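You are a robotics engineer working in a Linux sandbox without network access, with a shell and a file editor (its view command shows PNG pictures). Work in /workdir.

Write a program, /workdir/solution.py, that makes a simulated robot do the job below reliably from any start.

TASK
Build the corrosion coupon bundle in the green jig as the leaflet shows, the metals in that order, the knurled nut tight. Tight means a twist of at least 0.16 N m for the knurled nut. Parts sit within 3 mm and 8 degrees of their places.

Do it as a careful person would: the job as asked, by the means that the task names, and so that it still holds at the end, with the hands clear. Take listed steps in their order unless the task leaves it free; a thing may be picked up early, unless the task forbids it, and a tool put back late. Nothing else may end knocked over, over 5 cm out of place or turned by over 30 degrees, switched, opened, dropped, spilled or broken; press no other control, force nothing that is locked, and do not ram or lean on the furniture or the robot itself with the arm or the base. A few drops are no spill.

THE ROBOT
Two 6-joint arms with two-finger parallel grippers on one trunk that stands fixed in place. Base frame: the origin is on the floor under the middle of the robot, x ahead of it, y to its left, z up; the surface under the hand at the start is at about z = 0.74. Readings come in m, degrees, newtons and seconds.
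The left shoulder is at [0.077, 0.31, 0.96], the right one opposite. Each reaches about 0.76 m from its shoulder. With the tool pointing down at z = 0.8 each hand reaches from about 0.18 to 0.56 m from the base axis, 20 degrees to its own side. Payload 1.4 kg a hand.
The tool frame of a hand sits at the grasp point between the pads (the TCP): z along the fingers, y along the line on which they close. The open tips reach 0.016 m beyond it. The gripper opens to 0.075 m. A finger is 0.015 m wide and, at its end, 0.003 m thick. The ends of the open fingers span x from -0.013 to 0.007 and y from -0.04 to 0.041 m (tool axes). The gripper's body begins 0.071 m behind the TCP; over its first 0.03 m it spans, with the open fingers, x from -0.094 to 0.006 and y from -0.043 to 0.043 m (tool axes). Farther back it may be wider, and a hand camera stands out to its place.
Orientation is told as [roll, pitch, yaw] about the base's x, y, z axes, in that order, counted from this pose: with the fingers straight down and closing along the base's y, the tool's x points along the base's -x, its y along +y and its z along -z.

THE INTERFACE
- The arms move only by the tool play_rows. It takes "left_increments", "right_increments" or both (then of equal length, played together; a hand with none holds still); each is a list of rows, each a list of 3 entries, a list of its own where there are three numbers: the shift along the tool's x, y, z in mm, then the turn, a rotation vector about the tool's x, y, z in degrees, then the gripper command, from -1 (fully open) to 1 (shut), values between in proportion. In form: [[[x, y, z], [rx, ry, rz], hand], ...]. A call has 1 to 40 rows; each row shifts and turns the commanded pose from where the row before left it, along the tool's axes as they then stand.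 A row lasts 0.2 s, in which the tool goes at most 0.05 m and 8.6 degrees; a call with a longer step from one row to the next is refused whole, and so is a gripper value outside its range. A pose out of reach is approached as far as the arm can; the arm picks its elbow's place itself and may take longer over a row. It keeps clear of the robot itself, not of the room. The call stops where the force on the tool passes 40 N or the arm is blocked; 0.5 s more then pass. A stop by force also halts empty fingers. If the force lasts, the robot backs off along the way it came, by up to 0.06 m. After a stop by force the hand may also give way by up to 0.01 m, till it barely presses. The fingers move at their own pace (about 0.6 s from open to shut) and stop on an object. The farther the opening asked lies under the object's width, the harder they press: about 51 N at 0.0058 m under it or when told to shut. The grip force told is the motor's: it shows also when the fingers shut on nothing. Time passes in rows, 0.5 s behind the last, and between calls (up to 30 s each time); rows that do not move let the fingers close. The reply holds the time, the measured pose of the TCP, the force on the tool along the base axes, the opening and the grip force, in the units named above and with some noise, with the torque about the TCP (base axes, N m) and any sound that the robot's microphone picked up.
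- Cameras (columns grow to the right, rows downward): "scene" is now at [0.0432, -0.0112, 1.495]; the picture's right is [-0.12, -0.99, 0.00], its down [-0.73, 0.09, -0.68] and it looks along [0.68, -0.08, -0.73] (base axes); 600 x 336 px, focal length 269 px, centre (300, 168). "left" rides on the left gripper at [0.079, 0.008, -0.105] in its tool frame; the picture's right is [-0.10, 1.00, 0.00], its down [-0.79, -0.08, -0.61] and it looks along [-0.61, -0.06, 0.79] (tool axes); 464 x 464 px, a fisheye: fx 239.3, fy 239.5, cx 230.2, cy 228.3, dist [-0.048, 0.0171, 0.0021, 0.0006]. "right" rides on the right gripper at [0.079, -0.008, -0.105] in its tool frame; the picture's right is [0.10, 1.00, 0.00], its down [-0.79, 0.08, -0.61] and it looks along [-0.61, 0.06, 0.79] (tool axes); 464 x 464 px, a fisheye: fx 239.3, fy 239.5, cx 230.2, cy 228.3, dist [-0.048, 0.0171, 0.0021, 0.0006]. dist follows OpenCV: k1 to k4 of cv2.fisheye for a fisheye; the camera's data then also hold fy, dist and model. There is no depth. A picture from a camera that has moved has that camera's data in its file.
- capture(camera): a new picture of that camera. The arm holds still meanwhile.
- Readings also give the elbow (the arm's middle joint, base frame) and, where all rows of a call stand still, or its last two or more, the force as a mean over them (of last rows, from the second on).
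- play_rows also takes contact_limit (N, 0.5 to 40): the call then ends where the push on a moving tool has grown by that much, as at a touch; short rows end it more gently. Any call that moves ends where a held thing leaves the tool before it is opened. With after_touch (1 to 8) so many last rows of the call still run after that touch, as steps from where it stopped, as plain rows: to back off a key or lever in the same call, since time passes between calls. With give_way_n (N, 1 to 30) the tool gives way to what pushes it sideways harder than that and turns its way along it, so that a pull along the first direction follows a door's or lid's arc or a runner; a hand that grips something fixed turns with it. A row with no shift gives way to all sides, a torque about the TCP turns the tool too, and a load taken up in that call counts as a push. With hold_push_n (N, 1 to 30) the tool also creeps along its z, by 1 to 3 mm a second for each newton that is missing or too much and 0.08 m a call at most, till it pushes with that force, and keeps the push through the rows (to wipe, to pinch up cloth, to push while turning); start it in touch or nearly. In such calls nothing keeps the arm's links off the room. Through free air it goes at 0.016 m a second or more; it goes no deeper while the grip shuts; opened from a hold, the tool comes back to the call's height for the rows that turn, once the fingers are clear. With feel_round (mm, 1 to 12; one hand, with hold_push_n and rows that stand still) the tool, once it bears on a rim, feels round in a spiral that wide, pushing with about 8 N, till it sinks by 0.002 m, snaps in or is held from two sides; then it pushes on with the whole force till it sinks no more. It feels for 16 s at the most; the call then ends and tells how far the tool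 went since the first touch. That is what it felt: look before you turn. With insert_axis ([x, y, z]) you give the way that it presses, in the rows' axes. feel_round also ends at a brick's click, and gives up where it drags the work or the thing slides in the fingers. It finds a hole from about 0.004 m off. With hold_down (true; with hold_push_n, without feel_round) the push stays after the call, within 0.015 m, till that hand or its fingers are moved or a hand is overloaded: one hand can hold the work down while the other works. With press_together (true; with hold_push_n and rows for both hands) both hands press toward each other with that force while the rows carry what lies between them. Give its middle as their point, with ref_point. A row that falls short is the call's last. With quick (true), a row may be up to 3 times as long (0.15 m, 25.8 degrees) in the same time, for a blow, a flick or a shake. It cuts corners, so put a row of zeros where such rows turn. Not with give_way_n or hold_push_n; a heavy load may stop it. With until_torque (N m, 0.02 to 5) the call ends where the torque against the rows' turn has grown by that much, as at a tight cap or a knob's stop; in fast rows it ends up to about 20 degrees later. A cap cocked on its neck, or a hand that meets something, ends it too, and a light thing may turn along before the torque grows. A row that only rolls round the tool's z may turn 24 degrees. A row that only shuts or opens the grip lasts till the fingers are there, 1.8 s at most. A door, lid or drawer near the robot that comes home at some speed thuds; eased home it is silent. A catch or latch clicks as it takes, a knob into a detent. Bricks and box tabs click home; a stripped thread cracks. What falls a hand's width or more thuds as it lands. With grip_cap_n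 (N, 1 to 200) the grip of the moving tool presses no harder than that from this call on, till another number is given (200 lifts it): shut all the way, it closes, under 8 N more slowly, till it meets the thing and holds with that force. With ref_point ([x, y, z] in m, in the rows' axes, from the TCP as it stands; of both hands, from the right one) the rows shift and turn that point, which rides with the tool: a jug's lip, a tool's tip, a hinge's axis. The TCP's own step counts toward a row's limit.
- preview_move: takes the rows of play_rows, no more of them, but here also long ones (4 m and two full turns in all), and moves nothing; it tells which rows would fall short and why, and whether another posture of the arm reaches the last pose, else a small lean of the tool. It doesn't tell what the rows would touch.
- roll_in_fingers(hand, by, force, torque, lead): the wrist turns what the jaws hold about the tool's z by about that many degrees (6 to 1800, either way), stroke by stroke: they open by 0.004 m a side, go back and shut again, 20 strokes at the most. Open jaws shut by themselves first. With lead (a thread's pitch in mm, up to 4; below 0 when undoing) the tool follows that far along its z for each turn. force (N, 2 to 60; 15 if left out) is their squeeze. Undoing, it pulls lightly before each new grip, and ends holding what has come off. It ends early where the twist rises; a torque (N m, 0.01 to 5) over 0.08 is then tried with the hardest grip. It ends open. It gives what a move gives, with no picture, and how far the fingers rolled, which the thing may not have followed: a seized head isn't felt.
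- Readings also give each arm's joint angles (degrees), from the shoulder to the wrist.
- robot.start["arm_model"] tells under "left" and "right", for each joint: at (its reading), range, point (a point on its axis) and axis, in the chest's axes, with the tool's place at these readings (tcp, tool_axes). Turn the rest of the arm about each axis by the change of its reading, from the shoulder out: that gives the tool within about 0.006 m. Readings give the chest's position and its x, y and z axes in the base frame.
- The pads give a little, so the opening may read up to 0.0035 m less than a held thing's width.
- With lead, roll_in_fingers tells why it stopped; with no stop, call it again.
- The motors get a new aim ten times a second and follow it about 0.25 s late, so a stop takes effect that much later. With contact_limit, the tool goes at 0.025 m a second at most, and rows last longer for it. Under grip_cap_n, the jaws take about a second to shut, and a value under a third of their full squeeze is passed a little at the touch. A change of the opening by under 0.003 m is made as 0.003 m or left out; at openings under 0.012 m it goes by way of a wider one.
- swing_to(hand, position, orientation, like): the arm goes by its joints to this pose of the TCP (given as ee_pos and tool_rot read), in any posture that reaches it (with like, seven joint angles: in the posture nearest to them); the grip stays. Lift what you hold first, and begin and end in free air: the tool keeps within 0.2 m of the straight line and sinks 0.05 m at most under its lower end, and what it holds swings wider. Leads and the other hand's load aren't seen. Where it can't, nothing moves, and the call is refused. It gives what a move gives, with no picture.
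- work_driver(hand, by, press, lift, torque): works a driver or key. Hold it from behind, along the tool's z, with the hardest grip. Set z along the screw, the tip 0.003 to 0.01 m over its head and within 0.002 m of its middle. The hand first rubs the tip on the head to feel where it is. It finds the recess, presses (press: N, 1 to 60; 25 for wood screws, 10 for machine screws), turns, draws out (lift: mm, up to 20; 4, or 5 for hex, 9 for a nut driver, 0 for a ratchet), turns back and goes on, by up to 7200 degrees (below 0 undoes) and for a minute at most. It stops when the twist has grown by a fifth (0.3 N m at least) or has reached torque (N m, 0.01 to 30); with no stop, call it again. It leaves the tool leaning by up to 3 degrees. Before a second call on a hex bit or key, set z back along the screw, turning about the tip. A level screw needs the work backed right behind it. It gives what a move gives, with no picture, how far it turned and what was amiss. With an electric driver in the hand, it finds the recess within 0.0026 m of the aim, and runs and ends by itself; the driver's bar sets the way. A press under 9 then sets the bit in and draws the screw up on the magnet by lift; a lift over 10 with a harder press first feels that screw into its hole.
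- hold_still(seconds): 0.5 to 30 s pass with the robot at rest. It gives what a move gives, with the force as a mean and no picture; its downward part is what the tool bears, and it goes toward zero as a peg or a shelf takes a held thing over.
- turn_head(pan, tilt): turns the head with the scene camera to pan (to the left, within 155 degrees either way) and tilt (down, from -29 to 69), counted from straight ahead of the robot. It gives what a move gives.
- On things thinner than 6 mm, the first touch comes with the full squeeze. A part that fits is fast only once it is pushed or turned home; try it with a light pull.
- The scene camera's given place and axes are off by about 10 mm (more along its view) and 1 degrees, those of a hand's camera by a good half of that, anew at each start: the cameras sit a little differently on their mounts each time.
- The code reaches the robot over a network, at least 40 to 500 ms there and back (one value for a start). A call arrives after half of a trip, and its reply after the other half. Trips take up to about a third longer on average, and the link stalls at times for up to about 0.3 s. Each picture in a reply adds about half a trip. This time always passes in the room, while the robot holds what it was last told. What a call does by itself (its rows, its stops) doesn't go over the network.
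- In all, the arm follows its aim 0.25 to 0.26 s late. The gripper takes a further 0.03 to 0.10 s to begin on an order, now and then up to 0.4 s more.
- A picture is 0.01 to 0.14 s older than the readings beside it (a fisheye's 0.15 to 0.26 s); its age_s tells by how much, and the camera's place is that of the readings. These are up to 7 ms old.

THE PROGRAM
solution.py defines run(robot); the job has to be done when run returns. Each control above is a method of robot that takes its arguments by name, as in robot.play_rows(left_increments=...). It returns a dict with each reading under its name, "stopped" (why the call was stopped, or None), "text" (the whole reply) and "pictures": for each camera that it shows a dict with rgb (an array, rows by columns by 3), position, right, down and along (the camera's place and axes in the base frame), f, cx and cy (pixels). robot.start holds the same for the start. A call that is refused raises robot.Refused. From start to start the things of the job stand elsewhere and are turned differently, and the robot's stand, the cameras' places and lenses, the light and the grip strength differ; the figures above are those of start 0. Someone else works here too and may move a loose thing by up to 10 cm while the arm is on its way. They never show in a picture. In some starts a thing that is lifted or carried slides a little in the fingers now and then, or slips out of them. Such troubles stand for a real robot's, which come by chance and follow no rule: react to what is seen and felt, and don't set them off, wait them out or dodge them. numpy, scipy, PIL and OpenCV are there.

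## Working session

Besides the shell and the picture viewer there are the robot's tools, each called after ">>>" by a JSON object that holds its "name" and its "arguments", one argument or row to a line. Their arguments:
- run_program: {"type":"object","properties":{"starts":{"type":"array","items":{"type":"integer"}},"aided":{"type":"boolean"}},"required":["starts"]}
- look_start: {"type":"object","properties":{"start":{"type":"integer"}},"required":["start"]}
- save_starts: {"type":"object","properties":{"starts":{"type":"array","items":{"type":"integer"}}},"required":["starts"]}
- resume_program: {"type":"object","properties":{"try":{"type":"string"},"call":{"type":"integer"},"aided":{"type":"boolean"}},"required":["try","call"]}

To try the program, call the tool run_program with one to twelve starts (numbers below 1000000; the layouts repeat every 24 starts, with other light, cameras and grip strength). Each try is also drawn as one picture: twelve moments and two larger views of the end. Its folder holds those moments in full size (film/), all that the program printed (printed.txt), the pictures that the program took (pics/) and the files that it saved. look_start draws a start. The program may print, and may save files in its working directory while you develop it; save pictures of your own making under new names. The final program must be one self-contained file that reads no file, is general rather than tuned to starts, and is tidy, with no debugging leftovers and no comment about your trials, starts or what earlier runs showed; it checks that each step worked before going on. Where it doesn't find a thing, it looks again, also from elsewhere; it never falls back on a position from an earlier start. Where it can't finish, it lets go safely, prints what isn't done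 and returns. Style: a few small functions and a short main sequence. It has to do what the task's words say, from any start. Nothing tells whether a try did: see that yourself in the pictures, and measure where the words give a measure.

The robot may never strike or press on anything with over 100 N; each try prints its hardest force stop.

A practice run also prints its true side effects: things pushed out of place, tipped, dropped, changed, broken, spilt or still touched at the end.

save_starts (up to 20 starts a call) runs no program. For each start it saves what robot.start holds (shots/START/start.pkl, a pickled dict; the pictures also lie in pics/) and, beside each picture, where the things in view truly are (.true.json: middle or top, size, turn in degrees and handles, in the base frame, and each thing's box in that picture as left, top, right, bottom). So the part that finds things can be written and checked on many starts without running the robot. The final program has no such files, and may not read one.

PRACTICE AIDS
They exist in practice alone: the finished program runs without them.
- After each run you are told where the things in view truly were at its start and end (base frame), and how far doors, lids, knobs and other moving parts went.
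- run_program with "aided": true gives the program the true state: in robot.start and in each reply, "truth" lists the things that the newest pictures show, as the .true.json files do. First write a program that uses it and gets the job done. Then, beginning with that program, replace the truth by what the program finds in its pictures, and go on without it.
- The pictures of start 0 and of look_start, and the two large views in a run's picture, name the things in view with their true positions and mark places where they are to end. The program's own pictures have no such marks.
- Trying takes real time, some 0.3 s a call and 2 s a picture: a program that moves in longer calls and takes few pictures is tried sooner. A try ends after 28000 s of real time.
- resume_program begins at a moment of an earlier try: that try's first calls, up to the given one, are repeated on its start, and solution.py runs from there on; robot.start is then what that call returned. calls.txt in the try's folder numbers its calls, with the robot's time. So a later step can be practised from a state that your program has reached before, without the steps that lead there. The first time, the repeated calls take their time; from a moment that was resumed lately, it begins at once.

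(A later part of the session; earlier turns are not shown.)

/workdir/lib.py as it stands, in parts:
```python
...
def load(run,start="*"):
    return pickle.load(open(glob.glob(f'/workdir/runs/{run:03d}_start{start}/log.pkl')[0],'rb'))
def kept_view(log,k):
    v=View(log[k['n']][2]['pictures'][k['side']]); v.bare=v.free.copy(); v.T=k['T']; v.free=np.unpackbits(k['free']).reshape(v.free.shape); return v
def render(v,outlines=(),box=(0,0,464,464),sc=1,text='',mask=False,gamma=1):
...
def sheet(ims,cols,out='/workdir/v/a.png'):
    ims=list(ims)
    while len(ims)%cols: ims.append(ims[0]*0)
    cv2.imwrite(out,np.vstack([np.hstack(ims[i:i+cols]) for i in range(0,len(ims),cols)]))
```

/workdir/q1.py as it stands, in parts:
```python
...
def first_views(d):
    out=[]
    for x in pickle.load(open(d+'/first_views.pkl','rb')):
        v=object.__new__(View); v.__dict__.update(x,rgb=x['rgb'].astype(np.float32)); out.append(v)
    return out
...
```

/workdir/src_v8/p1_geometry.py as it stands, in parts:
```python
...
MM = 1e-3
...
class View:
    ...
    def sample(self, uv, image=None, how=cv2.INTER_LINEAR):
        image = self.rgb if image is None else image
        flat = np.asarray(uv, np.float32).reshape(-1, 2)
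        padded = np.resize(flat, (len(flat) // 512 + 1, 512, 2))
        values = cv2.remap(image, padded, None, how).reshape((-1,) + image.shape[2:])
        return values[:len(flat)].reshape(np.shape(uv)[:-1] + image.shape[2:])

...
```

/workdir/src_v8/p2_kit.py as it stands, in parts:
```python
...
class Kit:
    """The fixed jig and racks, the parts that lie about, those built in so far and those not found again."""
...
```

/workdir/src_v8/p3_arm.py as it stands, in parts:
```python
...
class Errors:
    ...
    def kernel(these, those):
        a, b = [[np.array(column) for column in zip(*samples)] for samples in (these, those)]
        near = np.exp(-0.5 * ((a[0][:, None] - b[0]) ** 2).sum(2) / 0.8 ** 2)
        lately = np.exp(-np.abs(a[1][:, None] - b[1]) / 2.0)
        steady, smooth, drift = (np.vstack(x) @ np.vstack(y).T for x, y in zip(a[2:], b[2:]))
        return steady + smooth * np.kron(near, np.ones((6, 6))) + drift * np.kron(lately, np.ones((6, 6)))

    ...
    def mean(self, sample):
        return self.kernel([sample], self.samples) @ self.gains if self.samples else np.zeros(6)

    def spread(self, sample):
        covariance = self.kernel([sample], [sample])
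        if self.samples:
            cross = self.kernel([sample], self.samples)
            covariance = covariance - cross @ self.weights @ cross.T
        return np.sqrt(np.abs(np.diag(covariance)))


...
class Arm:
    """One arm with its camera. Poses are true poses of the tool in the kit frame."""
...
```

```bash
cd /workdir && cat src/p4_parts.py src/p4b_search.py src/p6_nut.py src/dev.py
```

```text
# ---------------------------------------------------------------- the parts
# A part's frame has its origin in the middle of its underside and z along its hole.

def prism_outline(corners, bottom, top, eye, spacing):
    edges = [loop(corners, top, spacing)]
    for a, b in zip(corners, np.roll(corners, -1, 0)):
        if unit(np.array([b[1] - a[1], a[0] - b[0]])) @ (eye[:2] - a) > 0.3 * np.linalg.norm(eye):
            edges.append(line([*a, bottom], [*b, bottom], int(np.linalg.norm(b - a) / spacing) + 1, 0.15))
    return np.vstack(edges)


class Part:
    """P is where it is. The fingers close across its span, along its y, their tips above its underside and behind its hole.

    It stands if it is upright on the table or in its place on a rack.
    Spreads of a pose are in mm along and mrad about the part's own axes; leeway is the one for searches.
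    """
    tips, behind, two_sided, steady = 0.0, 5 * MM, False, 30 * DEG
    stands, astray, missed_at, lost_at = True, False, (), None

    def __init__(self, place, yaw=0.0, name=None):
        self.P, self.name = upright(place, yaw), name or self.name

    def middle(self, P=None):
        return apply(self.P if P is None else P, UP * self.height / 2)

    def misses(self, P):
        """How often it has been missed at about this pose."""
        return sum(np.linalg.norm(self.middle(P) - place) < 10 * MM for place in self.missed_at)

    def racked(self):
        return self.stands and any(np.linalg.norm(self.P[:3, 3] - place) < 4 * MM for place in PEGS + [ROD_STAND])

    def rest_at(self, P):
        """Take a pose as found, and make it exact where the part is about level or a round part lies on its side."""
        middle, R, self.stands = self.middle(P), P[:3, :3], False
        if self.two_sided and R[2, 2] < 0:
            R = R @ turn([np.pi, 0, 0])
        if R[2, 2] > 0.96 and np.ptp(self.hull() @ R[2]) < self.height + 5 * MM:
            R, foot = turn(UP * yaw_of(R)), middle - UP * self.height / 2
            for place in [foot * [1, 1, 0]] + {"plate": PEGS, "rod": [ROD_STAND]}.get(self.kind, []):
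                if np.linalg.norm(foot - place) < (3.5 if place[2] else 6.5) * MM:
                    middle[2], self.stands = place[2] + self.height / 2, True
        elif self.kind != "plate":
            across = unit(np.cross(UP, R[:, 2]))
            R = np.c_[across, np.cross(R[:, 2], across), R[:, 2]]
        self.P = pose(R, middle - self.middle(pose(R)))

    def seen_from(self, view, P):
        return self.outline(apply(inv(P), view.T[:3, 3]))

    def shade(self, views, P):
        """The colour of the part, if it is at P, in logarithms and against that of the table."""
        spots = apply(P, self.inside())
        return np.median([np.log(np.median(view.sample(view.pixels(spots)), 0) + 10) - np.log(np.median(view.rgb[view.free > 0], 0) + 10)
                          for view in views], 0)

    def likeness(self, views, P):
        """From 0 to 1, how well the colour at P matches the one that this part had at first."""
        off = self.shade(views, P) - self.colour
        return 1 / (1 + (off.mean() / 0.8) ** 2 + (off.std() / 0.15) ** 2)

    def fit(self, views, P, spread, reaches=(5, 3, 2, 2)):
        """Refine a pose within spread; also tells the share of the outline that then lies on edges."""
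        shots = [(view, lambda x, edges=self.seen_from(view, P): placed(P @ nudged(np.eye(4), x), edges)) for view in views]
        x, _, share = fit_edges(shots, np.array(spread) * MM, reaches=reaches, faint=2.5)
        if len(views) == 1: note("fit", self.name, round(share, 2), x / MM)  #DEV
        if len(views) == 1: keep(None, views[0], shots[0][1](x))  #DEV
        return P @ nudged(np.eye(4), x), share


class Ring(Part):
    kind, leeway = "ring", np.array([4, 4, 4, 150, 150, 0])

    def outline(self, eye):
        radius, front = self.span / 2, np.arctan2(eye[1], eye[0])
        ends = UP * self.height, UP * self.collar
        near, far, bore = (*ends, ends[0]) if eye[2] > self.height / 2 else (*ends[::-1], 0 * UP)
        return np.vstack([arc(near, radius, 32), arc(bore, self.hole / 2, 16), arc(far, radius, 12, front, 2.6),
                          flanks(near + (far - near) / 4, far, radius, eye, 3)])

    def inside(self):
        return arc(UP * (self.height + self.collar) / 2, (self.span + self.hole) / 4, 12)[:, 0]

    def rests(self):
        lying = [turn(UP * yaw) @ turn([0, np.pi / 2, 0]) for yaw in np.arange(0, 360, 30) * DEG]
        return [np.eye(3)] * 2 + (lying[:6] if self.two_sided else lying + [turn([np.pi, 0, 0])] * 2)

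    def hull(self):
        return np.vstack([arc(UP * z, self.span / 2, 16)[:, 0] for z in (0, self.height)])

    def pinches(self):
        """Ways to hold it: the point between the pads, the line on which they close, the span there and a cost."""
        ways = [(UP * (self.height + self.collar) / 2, heading(a * DEG), self.span, 0) for a in range(0, 360, 15)]
        return ways + [(UP * self.height / 2, side * UP, self.height, 0) for side in (-1, 1)]


class Spacer(Ring):
    name, count, two_sided = "spacer", 6, True
    span, hole, height, collar = 14 * MM, 6.6 * MM, 8 * MM, 0.0


class Nut(Ring):
    name, count, behind = "knurled nut", 1, 7.5 * MM
    span, hole, height, collar = 26 * MM, 6.1 * MM, 13 * MM, 4 * MM


class Plate(Part):
    kind, leeway = "plate", np.array([4, 4, 4, 150, 150, 150])
    span, height, tips, two_sided, steady = 51 * MM, 3 * MM, -2.5 * MM, True, 50 * DEG

    def outline(self, eye):
        return np.vstack([prism_outline(PLATE, 0, self.height, eye, 2 * MM), arc(UP * self.height, 3.3 * MM, 14)])

    def inside(self):
        return [(x * MM, y * MM, 1.5 * MM) for x in (-7, 0, 7) for y in (-18, -10, 10, 18)]

    def rests(self):
        slopes = [np.eye(3)] + [turn(heading(a * DEG) * 0.5) for a in (0, 90, 180, 270)]
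        return [turn(UP * yaw) @ slope for yaw in np.arange(0, 180, 20) * DEG for slope in slopes]

    def hull(self):
        return np.vstack([np.c_[PLATE, np.full(4, z)] for z in (0, self.height)] + [loop(PLATE, 0, 4 * MM)[:, 0]])

    def pinches(self):
        ways = [(x, 0, a, self.span, abs(x) * 2) for x in (0, -6, 6) for a in (90, 270)]
        ways += [(0, y, a, 25.4 * MM, 10 + abs(y)) for y in (0, -8, 8, -16, 16) for a in (0, 180)]
        return [(np.array([x, y, 1.5]) * MM, heading(a * DEG), span, cost) for x, y, a, span, cost in ways]


class Rod(Part):
    kind, leeway = "rod", np.array([1.5, 3, 10, 60, 50, 0])
    name, span, height, tips, steady = "tie rod", 6 * MM, 94 * MM, 72 * MM, 2 * DEG

    def outline(self, eye):
        head = loop(POCKET * 0.955, 12 * MM, 1.2 * MM)
        behind = unit(head[:, 0, :2]) @ unit(eye[:2]) < -0.88
        edges = [head[~behind], flanks(UP * 0.02, UP * 0.09, self.span / 2, eye, 16)]
        if eye[2] < 0.6 * np.linalg.norm(eye) + 0.02:
            front = np.arctan2(eye[1], eye[0])
            edges = [edges[1], flanks(UP * 0.002, UP * 0.01, 7 * MM, eye, 6), arc(UP * self.height, 2.5 * MM, 4, front, 2.6)]
            edges += [arc(UP * z, 7 * MM, 8, front, 2.4) for z in (0, 12 * MM)]
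        return np.vstack(edges)

    def inside(self):
        return np.linspace(UP * 0.005, UP * 0.09, 12)

    def rests(self):
        standing = [turn(UP * yaw) for yaw in np.arange(0, 360, 70) * DEG]
        return standing + [turn(UP * yaw) @ turn([0, 93 * DEG, 0]) for yaw in np.arange(0, 360, 8) * DEG]

    def hull(self):
        return np.vstack([arc(UP * z, self.span / 2 if z > 0.012 else 7 * MM, 4, np.pi / 4)[:, 0] for z in np.linspace(0, self.height, 20)])

    def pinches(self):
        return [(UP * z * MM, heading(a * DEG), self.span, abs(z - 68) / 2) for z in (68, 53, 82, 38, 24) for a in range(0, 360, 12)]


class RodTip(Part):
    """The free end of the rod that stands in the jig; its origin is on the end face."""
    name = "rod tip"

    def outline(self, eye):
        back = np.arctan2(-eye[1], -eye[0])
        return np.vstack([arc([0, 0, 0], 2 * MM, 8, back, 2.4), flanks(-UP * 0.012, -UP * 0.0015, 3 * MM, eye, 8)])


def flattened(view, centre, half, z):
    """The picture laid on the level z, one pixel to the millimetre: colours, where they are known, and the places."""
    steps = np.arange(-half, half + MM / 2, MM)
    places = np.stack(np.broadcast_arrays(centre[0] + steps[:, None], centre[1] + steps, z), -1)
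    uv = view.pixels(places)
    return np.log(view.sample(uv) + 10), view.shows(uv), places


def around(image, radius, n=12):
    """The image as seen radius pixels away in each of n directions."""
    moves = [np.float32([[1, 0, x], [0, 1, y]]) for x, y, _ in arc([0, 0, 0], radius, n)[:, 0]]
    return np.array([cv2.warpAffine(image, move, image.shape[::-1], borderMode=cv2.BORDER_REPLICATE) for move in moves])


def bare_table(colours, known):
    """The wide plain areas of a flattened picture."""
    smooth = cv2.GaussianBlur(colours, (0, 0), 1.0)
    slope = np.hypot(*(np.abs(cv2.Sobel(smooth, cv2.CV_32F, k, 1 - k)).max(2) for k in (0, 1))) / 8
    plain = cv2.erode(((slope < 0.018) & known).astype(np.uint8), np.ones((5, 5)))
    _, labels, stats, _ = cv2.connectedComponentsWithStats(plain, connectivity=4)
    room = cv2.distanceTransform(plain, cv2.DIST_L2, 3)
    return np.isin(labels, [k for k in np.unique(labels[room > 22]) if stats[k, 4] > 3000])


def rings_in(view, ring, kit):
    """The spacers, or nuts, that stand on the table in this view."""
    colours, known, places = flattened(view, view.T[:3, 3] + 0.1 * view.T[:3, 2], 0.28, ring.height)
    light = cv2.GaussianBlur(colours.mean(2), (0, 0), 0.8)
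    radius = ring.span / 2 / MM
    rim = around(light, (radius + 3.3) / 2)
    hole = np.sort(rim, 0)[1] - light
    table = around(bare_table(colours, known).astype(np.float32), radius + 16, 16).mean(0)
    if ring is Nut:
        yellow = cv2.GaussianBlur(colours[..., :2].mean(2) - colours[..., 2], (0, 0), 1.5)
        face = np.maximum(*(around(image, radius - 4).min(0) - np.sort(around(image, radius + 10), 0)[-3] for image in (yellow, light)))
        score = 2 * np.minimum(hole, face)
    else:
        ground = np.median(around(light, radius + 3), 0)
        alone_in_glare = (ground > np.log(GLARE + 10)) & (table > 0.65)
        score = np.where(alone_in_glare, hole, np.minimum(hole, 4 * (rim.mean(0) - ground)))
    seen = around(known.astype(np.float32), radius).min(0) > 0.5
    by_the_kit = (np.abs(places[..., 0]) < 0.07) & (np.abs(places[..., 1] - 0.05) < 0.35)
    score[~seen | ((table < 0.2) & ~by_the_kit)] = 0
    peaks = (score == cv2.dilate(score, np.ones((13, 13)))) & (score > 0.12)
    rings = [ring(place * [1, 1, 0]) for place in places[peaks] if not kit.covers(place)]
    rings = [part for part in rings if kit.in_sight(part, view.T[:3, 3])]
    for part in rings:
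        part.P, part.share = part.fit([view], part.P, (2, 2, 0.5, 1, 1, 1), (2, 2))
    return [part for part in rings if part.share > 0.62]


def nearest(views, place):
    """The numbers of the four nearest views that show a place."""
    showing = [k for k, view in enumerate(views) if view.shows(view.pixels(place))]
    return sorted(showing, key=lambda k: np.linalg.norm(views[k].T[:3, 3] - place))[:4]


def new_rings(views, kit, ring, least):
    """Unknown spacers, or nuts, that one view shows and others bear out; those with the largest share come first."""
    found, new = [], []
    for view in views:
        for part in rings_in(view, ring, kit):
            others = [other for other in views if other is not view and kit.in_sight(part, other.T[:3, 3])]
            others = [others[k] for k in nearest(others, part.middle())[:2]]
            part.P, part.share = part.fit(others + [view], part.P, (1.5, 1.5, 0.3, 1, 1, 1), (2, 2))
            found.append(part)
    for part in sorted(found, key=lambda part: -part.share):
        if part.share > least and all(np.linalg.norm((part.P - known.P)[:2, 3]) > 17 * MM for known in kit.loose + new):
            new.append(part)
    return new


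# ---------------------------------------------------------------- a part that has gone astray

RANDOM = np.random.default_rng(0)


def changes(view, old):
    """From 0 to 1, how much each pixel differs from an earlier view from about the same place."""
    uv = old.pixels(view.on_level(np.indices(view.free.shape)[::-1].transpose(1, 2, 0), 0.01))
    now, then = (cv2.GaussianBlur(np.log(rgb + 20), (0, 0), 0.8) for rgb in (view.rgb, old.sample(uv)))
    known = cv2.erode(view.free * old.shows(uv), np.ones((5, 5))) > 0
    then += np.median((now - then)[known], 0)
    excess = np.maximum(now - cv2.dilate(then, None), cv2.erode(then, None) - now).max(2)
    return cv2.dilate(cv2.erode(np.clip(excess / 0.06 - 0.5, 0, 1) * known, None), np.ones((7, 7)))


def changed_places(views, changed, near):
    """Clusters of points over the table that look changed in most of the views; those by near come first."""
    steps = np.arange(-0.4, 0.4, 0.005)
    points = np.stack(np.meshgrid(near[0] + steps, near[1] + steps, np.r_[0.002:0.04:0.006, 0.05:0.1:0.012]), -1).reshape(-1, 3)
    points = points[np.abs(points[:, 0]) < TABLE_DEPTH / 2]
    votes, voters = np.zeros((2, len(points)))
    for view, change in zip(views, changed):
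        uv = view.pixels(points)
        weight = view.shows(uv) / np.maximum(np.linalg.norm(points - view.T[:3, 3], axis=1) / 0.3, 1) ** 3
        votes, voters = votes + weight * view.sample(uv, change), voters + weight
    score = votes / (voters + 0.4)
    points, score = points[score > 0.45], score[score > 0.45]
    score -= np.linalg.norm(points - near * [1, 1, 0], axis=1) + 2 * points[:, 2]
    while len(points):
        close = np.linalg.norm((points - points[score.argmax()])[:, :2], axis=1) < 0.025
        yield points[close][np.argsort(-score[close])[:150]]
        points, score = points[~close], score[~close]


def best_near(views, maps, part, P, spread, shifts=((0, 0, 0),), tries=400):
    """Of random poses round P (spread as in Part.fit) the one that suits the edge maps best, and its score."""
    nudges = RANDOM.normal(size=(tries, 2, 3)) * np.reshape(spread, (2, 3)) * MM * RANDOM.random((tries, 1, 1)) * 1.6
    nudges = (nudges @ P[:3, :3].T).reshape(tries, 6)
    nudges[:, :3] += RANDOM.choice(shifts, tries)
    middle = part.middle(P)
    scores = sum(on_edges(view, edges, placed(P, part.seen_from(view, P)[::2]), middle, nudges) for view, edges in zip(views, maps))
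    x = nudges[scores.argmax()]
    return scores.max() / (len(views) + 0.3), pose(turn(x[3:]), middle + x[:3]) @ shifted(P, -middle)


def likely_poses(views, coarse, fine, kit, part, cluster):
    """The few poses of a part, about a cluster of points, that suit the edge maps best."""
    poses = []
    for R in part.rests():
        P = pose(R, -part.middle(pose(R)))
        shifts = np.maximum(cluster, [-np.inf, -np.inf, -apply(P, part.hull())[:, 2].min()])
        poses.append(best_near(views, coarse, part, shifted(P, shifts.mean(0)), part.leeway * 0.8, shifts - shifts.mean(0)))
< truncated lines 294-303 >
...0, 0), blur)
                     for view, change in zip(views, changed)] for blur in (2.5, 1.0))
    best = (least, None)
    found = []  #DEV
    for cluster in islice(changed_places(views, changed, near), 60):
        chosen = nearest(views, cluster.mean(0))
        showing, *maps = ([column[k] for k in chosen] for column in (views, coarse, fine))
        for score, P in likely_poses(showing, *maps, kit, part, cluster):
            P, share = part.fit(showing, P, (2, 2, 2, 80, 80, 80), (3, 2, 2))
            afloat = kit.afloat(part, P)
            score *= part.likeness(showing, P) / min(1 + (afloat / (6 * MM)) ** 4, 2.5)
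            score *= 0.75 ** part.misses(P) / (1 + np.linalg.norm((part.middle(P) - near)[:2]) / (0.4 + 8 * near[2]))
            if share > 0.4 and afloat > -3.5 * MM and not kit.explains(part, P):
                found.append((score, share, len(chosen), P, afloat / MM))  #DEV
                best = max(best, (score * share, P), key=lambda scored: scored[0])
        if best[0] > 0.42:
            break
    FOUND[:] = found  #DEV
    return best


def fit_in_place(views, part):
    return part.fit([views[k] for k in nearest(views, part.middle())], part.P, (1.5, 1.5, 1, 10, 10, 20), (3, 2, 2))


def whereabouts(views, kit, part, near, least):
    """Like stray_pose, but the part may also plainly stand on the table or still be where it last rested."""
    if isinstance(part, Spacer) and sum(isinstance(other, Spacer) for other in kit.loose + kit.built + kit.lost) >= part.count:
        for ring in new_rings(views, kit, Spacer, 0.75):
            if part.misses(ring.P) < 2:
                return ring.share, ring.P
    old, share = fit_in_place(views, part)
    still = share > 0.62 and not kit.explains(part, old)
    score, P = stray_pose(views, kit, part, near, least + 0.25 * still / max(1, part.misses(part.P)))
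    note("STILL", part.name, round(share, 2))  #DEV
    note("SEARCH", *["%.2f %s" % (f[0] * f[1], np.round(part.middle(f[3]) / MM)) for f in sorted(FOUND, key=lambda f: -f[0] * f[1])[:7:2]])  #DEV
    return score, old if P is None and still else P


def lay_down(kit, part, P):
    """Take a found pose as the part's, raised where it would else be sunk in what bears it."""
    part.rest_at(P)
    if not part.stands:
        part.P = shifted(part.P, UP * np.clip(-kit.afloat(part, part.P), 0, 2.5 * MM))


# ---------------------------------------------------------------- the nut

TWIST = 0.26
BORNE = 5.0


class Stroke:
    """A clockwise turn of a hand about the rod, after a run-up. It learns how the joints lag along its way."""
    KNOTS = [2, 6, 10, 14, 18]

    def __init__(self, arms, nut):
        self.nut = nut
        for self.lean in np.arange(12, 31, 3) * DEG:
            ways = [(arm, [yaw for yaw in arm.bearing(0 * UP) + np.arange(-65, 66, 5) * DEG if arm.reaches(self.hand(yaw, 0.01))])
                    for arm in arms]
            self.arm, yaws = max(ways, key=lambda way: len(way[1]))
            if len(yaws) > 22:
                break
        if len(yaws) < 10:
            raise Trouble("no arm can turn the nut")
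        self.yaws = np.linspace(yaws[-1], yaws[0], 19)
        self.lags, self.passes, self.idle_twists, self.at = np.zeros((5, 6)), np.zeros(5), [], 2
        note("stroke", self.arm.side, np.degrees([self.lean, yaws[-1], yaws[0]]))  #DEV

    def hand(self, yaw, rise):
        return grasp(self.nut, UP * (THREAD_START + (1 - self.lean / (12 * DEG)) * MM + rise), yaw, self.lean)

    def joints(self, rise):
        """The joints along the stroke, and the commands for them on the way there and on the way back."""
        joints = [self.arm.home]
        for yaw in self.yaws[::-1]:
            joints.append(self.arm.solve(self.hand(yaw, rise), joints[-1], MARGIN / 2)[0])
        joints = np.array(joints[:0:-1])
        slack = np.clip(np.gradient(joints, axis=0) / (0.3 * DEG), -1, 1) * FRICTION
        lags = np.transpose([np.interp(range(19), self.KNOTS, lag) for lag in self.lags.T])
        return joints, joints - lags + slack, joints - lags - slack

    def go(self, knot, rise, learn=True, **options):
        """Go on to a knot, or back to the first on a higher way; False if the robot broke the move off."""
        joints, forth, _ = self.joints(rise)
        aims = list(forth[self.at + 1 if knot else 0:self.KNOTS[knot] + 1])
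        if knot == 0:
            back = self.joints(rise + 8 * MM)[2]
            aims = [back[self.at], *back[self.at:0:-1], *aims]
        done = self.arm.play(aims, 0.02, **options)
        self.at = np.abs(joints - self.arm.q).sum(1).argmin()
        if done and learn and self.arm.push < BORNE:
            self.passes[knot] += 1
            self.lags[knot] += np.clip(self.arm.q - joints[self.KNOTS[knot]], -2 * DEG, 2 * DEG) / min(self.passes[knot], 3)
        self.error = (self.arm.T - self.hand(self.yaws[self.KNOTS[knot]], rise))[:3, 3]
        note("knot", knot, done, self.error / MM, "twist", self.twist(), "push", self.arm.push, "width", round(self.arm.width / MM, 1))  #DEV
        return done

    def twist(self):
        return self.arm.reply[self.arm.side + "_moment"][2]

    def rehearse(self):
        """Run through the stroke in free air, to learn its lags and the twist that the joints' friction feigns."""
        self.arm.opening = self.nut.span + 0.024
        self.arm.move(self.hand(self.yaws[2], 0.03))
        self.arm.look()
        for rise in (0.014, 0.007):
            for knot in range(5):
                self.go(knot, rise)
                self.idle_twists.append(self.twist())
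                if knot % 2 == 0:
                    self.arm.look()

    def release(self):
        self.arm.set_opening(self.nut.span + 0.024)

    def take_hold(self):
        """Go back and grip the nut; returns the rise at which the hand then bears down on it a little."""
        for attempt in range(12):
            if self.go(0, 0) and np.abs(self.error).max() < (2 + attempt / 4) * MM:
                self.arm.set_opening(0)
                if self.arm.grips(self.nut.span):
                    return min(self.error[2], 0) - 1.5 * MM
                self.release()
            if self.arm.push > BORNE: self.arm.snap()  #DEV
            if attempt % 3 == 2 or self.arm.push > BORNE:
                self.arm.shift(UP * 0.02, rest=2)
                self.arm.look()
        raise Trouble("the fingers do not find the nut on the rod")

    def tighten(self, rise):
        """Turn on in small steps till the twist is reached; returns the highest twist."""
        forth, idle, most = self.joints(rise)[1], np.mean(self.idle_twists[:2] + self.idle_twists[5:7]), 0.0
        for k in np.arange(2.4, 7.3, 0.4):
            self.arm.play([np.array([np.interp(k, range(19), aim) for aim in forth.T])], rest=3)
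            most, self.at = max(most, self.twist() - idle), int(k)
            note("tighten", round(k, 1), round(self.twist() - idle, 2), round(idle, 2), round(self.arm.width / MM, 1), self.arm.push)  #DEV
            if most > TWIST or not self.arm.grips(self.nut.span):
                break
        return most


def screw_down(arms, kit):
    """Turn the nut down stroke by stroke and tighten it."""
    nut = kit.built[-1]
    stroke = Stroke(arms, nut)
    arm = use(stroke.arm, arms)
    stroke.rehearse()
    seated, tries = False, 0
    for _ in range(60):
        rise, twist = stroke.take_hold(), 0.0
        if seated:
            twist = stroke.tighten(rise)
            seated = twist > 0.1
            tries += seated
        else:
            seated = not stroke.go(4, rise, False, until_torque=0.1)
        stroke.release()
        if twist > TWIST - 0.02 * (tries - 1) or tries == 4:
            break
    arm.shift(UP * 0.03, 0.01, rest=2)
    note("TWIST", twist)  #DEV
    if twist < 0.2:
        raise Trouble("the nut did not come tight")
    inspect(arm.look(), *kit.built[-2:])


def inspect(view, plate, nut):
    """See that the nut sits on the upper end plate and that this is still square."""
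    P, share = nut.fit([view], upright(UP * NUT_SEAT), (1, 1, 1, 5, 5, 1))
    note("NUT", P[:3, 3] / MM, share, truth_of(None, P))  #DEV
    if share < 0.5 or abs(P[2, 3] - NUT_SEAT) > 2.5 * MM:
        raise Trouble("the nut is not seen to sit on the end plate")
    view.hide(apply(P, nut.hull()), 1)
    place = P[:3, 3] - UP * 0.0045
    fits = [plate.fit([view], upright(place, yaw * DEG), (0.4, 0.4, 0.4, 5, 5, 60), (3, 2, 2)) for yaw in range(0, 180, 9)]
    P, share = max(fits, key=lambda fit: fit[1])
    note("TOP", P[:3, 3] / MM, wrap(yaw_of(P), np.pi) / DEG, np.array([fit[1] for fit in fits]) * 100)  #DEV
    if abs(wrap(yaw_of(P), np.pi)) > 8 * DEG:
        raise Trouble("the upper end plate has turned")


# ---------------------------------------------------------------- the job

def prepare(robot, arms, kit):
    """Find the kit, calibrate the hands and take stock; returns the parts in the leaflet's order."""
    for arm in arms:
        arm.go_home()
    find_kit(robot, arms, kit)
    for arm in arms:
        for reach in (0.26, 0.3, 0.22):
            arm.move(arm.over_table(reach, 0.32, 0.13, 20, 0), 0.13)
            if arm.calibrate():
                break
        else:
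            raise Trouble(f"the {arm.side} camera does not show the fingers")
    views = kit.first_views = survey(arms, LOOKOUTS)
    coupons = name_coupons(views)
    rod, ends = Rod(ROD_STAND), [Plate(peg, np.pi / 2, "end plate") for peg in END_PLATE_PEGS]
    for part in [rod, *ends, *coupons.values()]:
        enlist(kit, part, views)
    take_stock(views, kit)
    return [rod, ends[0], Spacer, *(part for metal in ORDER for part in (coupons[metal], Spacer)), ends[1], Nut]


def clear_hands(arms, kit):
    """Put down what is still held and take both arms away."""
    for arm in arms:
        try:
            if arm.held:
                put_down(use(arm, arms), kit)
            arm.set_opening(max(arm.opening, min(arm.width + 0.012, WIDE)))
            arm.go_home()
        except (Trouble, arm.robot.Refused) as trouble:
            print("Hands not clear:", trouble)


def run(robot):
    kit = Kit()
    arms = [Arm(robot, side, kit) for side in ("left", "right")]
    try:
        steps = prepare(robot, arms, kit)
        for wanted in steps:
            checkpoint(arms, kit, steps, wanted)  #DEV
            fit_part(arms, kit, wanted)
        checkpoint(arms, kit, steps, None)  #DEV
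        if not DEV_NUT: raise Trouble("dev stop")  #DEV
        screw_down(arms, kit)
        print("The bundle is built and the nut is tight.")
    except (Trouble, robot.Refused) as trouble:
        note("TROUBLE", trouble)  #DEV
        print(f"Not done: {trouble}. Built in so far: {', '.join(part.name for part in kit.built) or 'nothing'}.")
    clear_hands(arms, kit)


import pickle, os, sys, time, traceback
np.set_printoptions(precision=1, suppress=True, linewidth=200)
LOG, KEPT, NOTES = [], [], []
DEV_NUT = True
FOUND = []


def truth_of(arm, P):
    things = LOG[-1][2].get("truth") or []
    if not things: return ""
    jig = JIG_TRUE
    for t in things:
        if t["name"] == "tie rod" and not JIG_TRUE and t["centre"][2] < 0.792: JIG_TRUE.extend([0.505, round((t["centre"][1] + 0.125) / 0.05) * 0.05, 0.74])
    if not JIG_TRUE: return ""
    t = min(things, key=lambda t: np.linalg.norm(np.array(t["centre"]) - jig - apply(P, UP * t["size"][2] / 2)))
    return "true-est %s %s tilt %s" % (t["name"][:5], (np.array(t["centre"]) - jig - apply(P, UP * t["size"][2] / 2)) / MM, t.get("tilt"))
JIG_TRUE = []


def note(*a):
    NOTES.append(f"[{len(LOG) - 1}] " + " ".join(str(x) for x in a))
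    if os.environ.get("ECHO"):
        print(NOTES[-1])


def keep(arm, view, outline=None):
    n = len(LOG) - 1
    if arm is None:
        if KEPT: KEPT[-1]["outlines"].append(view.pixels(outline[:, 0]))
        return
    if not KEPT or KEPT[-1]["n"] != n:
        KEPT.append(dict(n=n, side=arm.side, q=arm.q.copy(), width=arm.width, mount=arm.mount.copy(), outlines=[], frame=arm.chain.frame))
    KEPT[-1].update(T=view.T.copy(), free=np.packbits(view.free))
    if outline is not None:
        KEPT[-1]["outlines"].append(view.pixels(outline[:, 0]))


class Recorder:
    def __init__(s, robot):
        s.robot, s.start, s.Refused = robot, robot.start, robot.Refused
        LOG.append(("start", {}, robot.start))

    def __getattr__(s, name):
        def call(**k):
            r = getattr(s.robot, name)(**k)
            LOG.append((name, k, r))
            return r
        return call


def dump():
    pickle.dump((LOG, KEPT), open("log.pkl", "wb"))
    open("notes.txt", "w").write("\n".join(NOTES) + "\n")


def recorded(f):
    def run(robot):
        t = time.time()
        try:
            f(Recorder(robot))
        except Exception:
            note(traceback.format_exc())
            print(traceback.format_exc()[-900:])
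        finally:
            dump()
            print("calls", len(LOG), "real s", round(time.time() - t), "cpu", round(time.process_time()))
    return run


def freeze(o, seen):
    if isinstance(o, (Arm, Chain, Errors, Kit, Part)):
        if id(o) not in seen:
            seen[id(o)] = None
            seen[id(o)] = (type(o).__name__, {k: freeze(v, seen) for k, v in o.__dict__.items() if k not in ("robot", "reply", "first_views")})
        return {"__ref": id(o)}
    if isinstance(o, type): return {"__type": o.__name__}
    if isinstance(o, list): return [freeze(x, seen) for x in o]
    return o


def checkpoint(*state):
    seen = {}
    root = freeze(list(state), seen)
    pickle.dump((root, seen), open(f"cp_{len(LOG) - 1}.pkl", "wb"))
    if not os.path.exists("first_views.pkl"):
        pickle.dump([dict(v.__dict__, rgb=v.rgb.astype(np.uint8)) for v in state[1].first_views], open("first_views.pkl", "wb"))
    note("CHECKPOINT", round([l for l in LOG if "t" in l[2]][-1][2]["t"]))
    open("notes.txt", "w").write("\n".join(NOTES) + "\n")


def restore(path, robot):
    root, seen = pickle.load(open(path, "rb"))
    objs = {k: object.__new__(globals()[v[0]]) for k, v in seen.items()}
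    def thaw(o):
        if isinstance(o, dict) and "__ref" in o: return objs[o["__ref"]]
        if isinstance(o, dict) and "__type" in o: return globals()[o["__type"]]
        if isinstance(o, list): return [thaw(x) for x in o]
        return o
    for k, v in seen.items():
        objs[k].__dict__.update({n: thaw(x) for n, x in v[1].items()})
        if isinstance(objs[k], Arm): objs[k].robot = robot
        if isinstance(objs[k], Kit):
            objs[k].first_views = []
            objs[k].__dict__.setdefault("lost", [])
            for d in pickle.load(open("first_views.pkl", "rb")) if os.path.exists("first_views.pkl") else []:
                view = object.__new__(View)
                view.__dict__.update(d, rgb=d["rgb"].astype(np.float32))
                objs[k].first_views.append(view)
    return thaw(root)
```

```bash
cd /workdir && cat lib.py q1.py t6.py | head -150; ls runs | wc -l; du -sh runs; df -h . | tail -1; for d in runs/*; do [ -f $d/log.pkl ] && echo -n "$(basename $d) "; done
```

```text
import glob,pickle
exec(compile(''.join(open(f).read() for f in sorted(glob.glob('/workdir/src/p*.py')))+open('/workdir/src/dev.py').read(),'solution.py','exec'))
def load(run,start="*"):
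    return pickle.load(open(glob.glob(f'/workdir/runs/{run:03d}_start{start}/log.pkl')[0],'rb'))
def kept_view(log,k):
    v=View(log[k['n']][2]['pictures'][k['side']]); v.bare=v.free.copy(); v.T=k['T']; v.free=np.unpackbits(k['free']).reshape(v.free.shape); return v
def render(v,outlines=(),box=(0,0,464,464),sc=1,text='',mask=False,gamma=1):
    im=(255*(v.rgb[...,::-1]/255)**gamma).astype(np.uint8).copy()
    if mask: im[v.free==0]=im[v.free==0]//2+np.array([60,0,0],np.uint8)
    M=np.array([[sc,0,-box[0]*sc],[0,sc,-box[1]*sc]],float)
    im=cv2.warpAffine(im,M,(int((box[2]-box[0])*sc),int((box[3]-box[1])*sc)),flags=cv2.INTER_CUBIC)
    for i,o in enumerate(outlines):
        for p in o:
            if np.abs(p).max()<3000: cv2.circle(im,tuple(int(x) for x in (p-box[:2])*sc*16),int(10+2*sc),[(0,0,255),(0,255,255),(255,0,255),(255,255,0)][i%4],-1,cv2.LINE_AA,4)
    cv2.putText(im,text,(4,14),0,0.5,(0,255,255),1)
    return im
def sheet(ims,cols,out='/workdir/v/a.png'):
    ims=list(ims)
    while len(ims)%cols: ims.append(ims[0]*0)
    cv2.imwrite(out,np.vstack([np.hstack(ims[i:i+cols]) for i in range(0,len(ims),cols)]))
from lib import *
def first_views(d):
    out=[]
    for x in pickle.load(open(d+'/first_views.pkl','rb')):
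        v=object.__new__(View); v.__dict__.update(x,rgb=x['rgb'].astype(np.float32)); out.append(v)
    return out
if __name__=='__main__':
  for s in (49,50,51,54,57,61):
    views=first_views(f'runs/022_start{s}')
    out=[]
    for part in [Rod(ROD_STAND)]+[Plate(p,np.pi/2,'p') for p in PEGS]:
        out.append(part.fit([views[k] for k in nearest(views, part.middle())], part.P, (1.5, 1.5, 1, 10, 10, 20), (3, 2, 2))[1])
    print(s,np.round(np.array(out)*100))
from q1 import *
import sys,copy
def stock(views):
    kit=Kit(); kit.loose=[Rod(ROD_STAND)]+[Plate(p,np.pi/2,'x') for p in PEGS]
    take_stock(views,kit); return [p for p in kit.loose if isinstance(p,Ring)]
def burn(v,g):
    w=copy.copy(v); w.rgb=np.clip(v.rgb*g,0,254).astype(np.float32); return w
def one(d):
    vs=first_views(d); base=stock(vs); out=[d[5:],'%d+%d'%(sum(isinstance(p,Spacer) for p in base),sum(isinstance(p,Nut) for p in base))]
    names={n:tuple(p.P[:3,3]) for n,p in name_coupons(vs).items()}
    for half in (0,1):
        g=275/np.mean([np.median(v.rgb[v.free>0].mean(1)) for v in vs[7*half:7*half+7]])
        ws=[burn(v,g) if k//7==half else v for k,v in enumerate(vs)]
        got=stock(ws)
        near=lambda p,L: any(np.linalg.norm((p.P-q.P)[:3,3])<0.005 and type(p)==type(q) for q in L)
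        NOTES.clear(); ok=names=={n:tuple(p.P[:3,3]) for n,p in name_coupons(ws).items()}
        out.append('| %s miss %s extra %s names %s %s'%('LR'[half],[(p.name[0],*np.round(p.P[:2,3]/MM).astype(int).tolist()) for p in base if not near(p,got)],[(p.name[0],*np.round(p.P[:2,3]/MM).astype(int).tolist()) for p in got if not near(p,base)],ok,NOTES[0][NOTES[0].rindex('['):] if half==0 or not ok else ''))
    return ' '.join(out)
from multiprocessing import Pool
cv2.setNumThreads(1)
with Pool(2) as p:
    for r in p.imap(one,sorted(glob.glob('runs/030*')+glob.glob('runs/025*'))): print(r,flush=True)
127
18G	runs
/dev/vda        252G   22G   61G  26% /
004_start0 005_start0 006_start0 007_start0 008_start1 008_start13 008_start18 008_start19 008_start4 008_start9 009_start9 010_start9 011_start9 012_start0 013_start0 013_start1 013_start3 013_start8 014_start8 015_start8 016_start8 017_start8 018_start0 018_start1 018_start10 018_start13 018_start16 018_start18 018_start19 018_start2 018_start23 018_start4 018_start5 018_start7 019_start25 019_start27 019_start29 019_start32 019_start34 019_start36 019_start39 019_start44 020_start0 020_start13 020_start19 020_start4 021_start49 021_start50 021_start51 021_start54 021_start57 021_start61 021_start62 021_start67 022_start49 022_start50 022_start51 022_start54 022_start57 022_start61 023_start61 024_start61 025_start73 025_start75 025_start78 025_start80 025_start81 025_start83 025_start84 025_start85 025_start86 025_start87 025_start89 025_start92 026_start85 027_start87 028_start85 029_start78 030_start100 030_start101 030_start102 030_start103 030_start107 030_start109 030_start112 030_start114 030_start117 030_start118 030_start96 030_start98 031_start102 031_start118 031_start121 031_start123 031_start124 031_start130 031_start131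 031_start137 031_start138 031_start139 031_start143 031_start96 032_start123 032_start143 032_start146 032_start147 032_start148 032_start152 032_start153 032_start156 032_start157 032_start158 032_start159 032_start160 033_start144 033_start145 033_start149 033_start150 033_start151 033_start154 033_start155 033_start160 033_start161 033_start162 033_start164 033_start165 
```

```bash
cd /workdir && python - <<'E'
import glob,re
import numpy as np
rows=[]
for f in sorted(glob.glob('runs/0[123]*/notes.txt')):
    L=[l for l in open(f)]
    if not any('colours' in l for l in L): continue
    k=[i for i,l in enumerate(L) if 'colours' in l][0]
    calls={}
    for l in L[:k]:
        m=re.match(r'\[(\d+)\] locate (\d) ([\d.]+) (\d+) \[(.*?)\] \[(.*?)\]',l)
        if m: calls.setdefault(int(m[1]),[]).append((float(m[3]),int(m[4]),[float(x) for x in m[5].split()],[float(x) for x in m[6].split()]))
    first=[(c,v) for c,v in calls.items() if v[0][3][0]>15]
    sh=[v[-1][0] for c,v in calls.items()]
    print(f[5:-10].ljust(14),' | '.join('%d:%.2f n%d y%+.0f'%(len(v),v[-1][0],v[-1][1],v[-1][2][1]) for c,v in first).ljust(50),' '.join('%2d'%(100*s) for s in sh))
E
```

```text
012_start0                                                        
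013_start0                                                        
013_start1                                                        
013_start3                                                        
013_start8                                                        
018_start0                                                        
018_start1                                                        
018_start10                                                       
018_start13                                                       
018_start16                                                       
018_start18                                                       
018_start19                                                       
018_start2                                                        
018_start23                                                       
018_start4                                                        
018_start5                                                        
018_start7                                                        
019_start25                                                       
019_start27                                                       
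019_start29                                                       
019_start32                                                       
019_start34                                                       
019_start36                                                       
019_start39                                                       
019_start44                                                       
020_start0                                                        
020_start13                                                       
020_start19                                                       
020_start4                                                        
021_start49                                                       
021_start50                                                       
021_start51                                                       
021_start54                                                       
021_start57                                                       
021_start61                                                       
021_start62                                                       
021_start67                                                       
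022_start49                                                       
022_start50                                                       
022_start51                                                       
022_start54                                                       
022_start57                                                       
022_start61                                                       
025_start73                                                       
025_start75                                                       
025_start78                                                       
025_start80                                                       
025_start81                                                       
025_start83                                                       
025_start84                                                       
025_start85                                                       
025_start86                                                       
025_start87                                                       
025_start89                                                       
025_start92                                                       
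030_start100   1:0.94 n244 y-3 | 1:0.81 n138 y-2                  94 83 75 89 91 91 89 81 86 82 87 80 79 83
030_start101   1:0.87 n223 y+18 | 1:0.92 n192 y+18                87 87 90 90 87 84 81 92 81 87 82 94 93 89
030_start102   1:0.88 n191 y+11 | 1:0.86 n224 y+5                 88 89 92 90 86 84 84 86 84 79 77 89 91 87
030_start103   1:0.91 n190 y-29 | 1:0.84 n193 y-27                91 90 93 92 92 87 78 84 81 81 78 89 89 88
030_start107   1:0.85 n174 y+5 | 1:0.96 n120 y+4                  85 86 91 93 89 91 82 96 79 78 86 88 86 86
030_start109   1:0.90 n159 y+8 | 1:0.89 n177 y+5                  90 90 93 93 92 87 81 89 81 80 78 86 89 88
030_start112   1:0.89 n234 y+12 | 1:0.90 n178 y+16                89 88 82 83 82 93 87 90 89 84 86 86 96 96
030_start114   2:0.66 n232 y+1 | 1:0.88 n237 y+6                  66 83 91 86 68 88 86 88 80 84 81 84 95 88
030_start117   1:0.91 n229 y-5 | 1:0.88 n172 y-4                  91 91 84 85 85 96 93 88 85 80 88 89 95 92
030_start118   1:0.89 n131 y-16 | 1:0.68 n132 y-16                89 88 90 90 86 85 82 68 69 80 74 80 65 73
030_start96    1:0.84 n145 y-1 | 1:0.91 n143 y+3                  84 87 91 92 86 81 85 91 81 82 84 86 95 90
030_start98    1:0.95 n181 y-8 | 1:0.95 n131 y-4                  95 93 85 85 84 94 92 95 87 78 84 86 97 95
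031_start102   1:0.88 n192 y+12 | 1:0.86 n222 y+6                 88 89 90 92 89 87 84 86 81 79 78 87 91 84
031_start118   1:0.89 n138 y-16 | 1:0.79 n131 y-17                89 88 87 89 87 86 87 79 80 85 83 85 86 84
031_start121   1:0.90 n195 y-11 | 1:0.89 n132 y-14                90 90 91 93 90 90 90 89 85 88 88 87 90 92
031_start123   1:0.92 n225 y+4 | 1:0.87 n115 y-1                  92 81 85 92 94 92 90 87 84 86 88 84 81 89
031_start124   1:0.97 n223 y-1 | 1:0.88 n121 y-1                  97 82 86 92 92 91 85 88 85 89 88 80 88 92
031_start130   1:0.87 n172 y-16 | 1:0.96 n134 y-18                87 87 85 91 83 91 83 96 85 80 88 87 89 88
031_start131   1:0.85 n176 y+5 | 1:0.95 n141 y+4                  85 86 89 91 88 88 86 95 75 81 86 89 88 91
031_start137   1:0.92 n168 y+6 | 1:0.95 n144 y+8                  92 88 87 87 85 87 89 95 81 80 85 88 100 93
031_start138   1:0.86 n215 y+21 | 1:0.80 n201 y+21                86 89 86 86 88 84 86 80 83 83 79 90 93 91
031_start139   1:0.93 n181 y+9 | 1:0.83 n274 y+11                 93 92 82 82 84 76 83 83 84 79 84 90 92 91
031_start143   1:0.96 n217 y+14 | 1:0.81 n253 y+18                96 93 94 91 89 87 90 81 86 82 86 88 97 92
031_start96    1:0.85 n145 y-2 | 1:0.92 n141 y+3                  85 86 87 92 86 86 83 92 81 85 86 85 96 87
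032_start123   1:0.93 n226 y+4 | 1:0.82 n116 y-1                  93 82 86 92 94 93 90 82 87 90 88 79 79 88
032_start143   1:0.94 n219 y+14 | 1:0.85 n252 y+17                94 93 91 91 90 82 89 85 86 82 85 87 99 92
032_start146   1:0.93 n206 y+4 | 1:0.85 n152 y+9                  93 91 91 91 92 90 92 85 84 78 84 81 92 92
032_start147   1:0.95 n218 y-16 | 1:0.94 n161 y-22                95 90 92 90 88 93 91 94 87 85 85 86 93 93
032_start148   1:0.96 n294 y+5 | 1:0.93 n167 y+5                  96 85 87 88 90 95 92 93 86 86 83 84 98 96
032_start152   1:0.91 n219 y+8 | 1:0.84 n262 y+16                 91 92 85 86 89 85 88 84 84 76 83 85 93 87
032_start153   1:0.88 n178 y-17 | 1:0.82 n223 y-13                88 90 89 89 87 87 89 82 86 82 79 89 92 85
032_start156   1:0.91 n186 y-2 | 1:0.91 n189 y-4                  91 85 92 94 90 90 78 91 82 82 84 91 93 89
032_start157   1:0.89 n157 y-2 | 1:0.89 n190 y-5                  89 82 86 87 86 87 82 89 77 79 80 87 93 86
032_start158   1:0.83 n215 y-20 | 1:0.92 n243 y-12                83 87 84 84 84 94 88 92 84 85 87 90 93 93
032_start159   1:0.84 n151 y-8 | 1:0.89 n182 y-8                  84 81 83 87 84 83 83 89 81 82 82 90 92 88
032_start160   1:0.89 n208 y+16 | 1:0.95 n127 y+21                89 87 86 86 86 91 89 95 85 81 85 86 92 93
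033_start144   1:0.91 n237 y+18 | 1:0.94 n156 y+21                91 91 92 88 84 91 94 94 84 79 84 86 97 92
033_start145   1:0.93 n208 y-2 | 1:0.95 n130 y-5                  93 88 88 91 88 91 90 95 87 86 89 86 97 95
033_start149   1:0.73 n155 y-25 | 1:0.90 n131 y+30                73 56 49 49 55 62 62 90 78 84 80 88 90 89
033_start150   1:0.91 n255 y+24 | 1:0.87 n214 y+17                91 90 92 90 92 84 91 87 79 86 82 81 97 87
033_start151   1:0.93 n181 y+10 | 1:0.94 n143 y+13                93 88 88 87 87 92 90 94 81 74 87 87 91 93
033_start154   1:0.93 n183 y+4 | 1:0.90 n133 y+2                  93 92 90 91 90 91 87 90 85 89 90 91 90 93
033_start155   1:0.92 n173 y-3 | 1:0.97 n161 y-3                  92 90 88 86 89 84 93 97 80 81 81 86 97 93
033_start160   1:0.86 n212 y+17 | 1:0.94 n124 y+22                86 85 85 85 87 95 90 94 84 83 85 83 96 95
033_start161   1:0.79 n183 y+11 | 3:0.43 n169 y+16 | 1:0.62 n428 y+17 79 88 91 85 86 89 91 43 62 73 65 82 95 90
033_start162   1:0.89 n219 y-2 | 1:0.88 n192 y+4                  89 90 86 88 93 84 88 88 85 82 84 91 94 90
033_start164   1:0.87 n203 y+7 | 1:0.97 n151 y+4                  87 87 89 88 88 88 88 97 84 72 85 90 89 91
033_start165   1:0.93 n230 y-17 | 1:0.84 n151 y-16                93 88 83 90 91 89 94 84 81 71 85 83 97 93
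```

```bash
cd /workdir && cp -r src src_v9 && cat ed.py && cat > fl0.py <<'E'
# gather first views (true poses), mounts and real first-look gaps
from q1 import *
import re
data=[];gaps=[]
for d in sorted(glob.glob('runs/03[0-3]*')+glob.glob('runs/025*')+glob.glob('runs/021*')):
    if not os.path.exists(d+'/first_views.pkl'): continue
    for l in open(d+'/notes.txt'):
        m=re.match(r'\[(\d+)\] locate (\d) ([\d.]+) (\d+) \[(.*?)\] \[(.*?)\]',l)
        if m and float(m[6].split()[0])>15 and float(m[3])>0.78: gaps.append([float(x) for x in m[5].split()])
g=np.array(gaps); print(len(g)); print(g.mean(0),g.std(0),np.abs(g).max(0)); print(np.round(np.corrcoef(g.T)*100))
np.save('gaps.npy',g)
log,kept=load(33,149)
k=[k for k in kept if k['n']==15][0]
class R: start=log[0][2]
a=Arm(R,'left',Kit()); a.chain.frame=k['frame']; a.q=k['q']
s=a.sample(a.q); C=a.errors.kernel([s],[s]); print(a.errors.spread(s)/MM); print(np.round(C/np.sqrt(np.outer(np.diag(C),np.diag(C)))*100))
print(k['mount'])
ims=[render(kept_view(log,k),k['outlines'][:1],text=str(k['n'])) for k in kept if k['n'] in (15,17,19,30,32,34)]
sheet(ims,3)
E
export OMP_NUM_THREADS=1; python fl0.py
```

```text
def sub(f,a,b,n=1):
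    f='/workdir/src/'+[x for x in __import__('os').listdir('/workdir/src') if x.startswith(f)][0]
    s=open(f).read(); assert s.count(a)>=1,(f,a)
    assert n==0 or s.count(a)==1,('many',f,a)
    open(f,'w').write(s.replace(a,b))
def between(f,a,b,new):
    f='/workdir/src/'+[x for x in __import__('os').listdir('/workdir/src') if x.startswith(f)][0]
    s=open(f).read(); i=s.index(a); j=len(s) if b is None else s.index(b,i+1)
    open(f,'w').write(s[:i]+new+s[j:])
92
[ 5.8  2.2  1.6 -7.7  1.5 -6. ] [16.2 12.5  1.3 30.9 39.9 48.5] [ 39.7  29.8   6.3  98.5  72.5 211. ]
[[100. -36.   2.  -8.   9. -18.]
 [-36. 100. -10.  21. -18.  19.]
 [  2. -10. 100.   1.   5.  -6.]
 [ -8.  21.   1. 100. -27. -28.]
 [  9. -18.   5. -27. 100.  22.]
 [-18.  19.  -6. -28.  22. 100.]]
[22.2 20.3 13.5 42.6 66.9 58. ]
[[100.  -2.  34. -20. -61.   4.]
 [ -2. 100. -11.  36.  14.  26.]
 [ 34. -11. 100. -32. -69.   0.]
 [-20.  36. -32. 100.  29.   0.]
 [-61.  14. -69.  29. 100.   0.]
 [  4.  26.   0.   0.   0. 100.]]
[[-0.1 -0.8 -0.6  0.1]
 [ 1.  -0.1 -0.1  0. ]
 [ 0.  -0.6  0.8 -0.1]
 [ 0.   0.   0.   1. ]]
```

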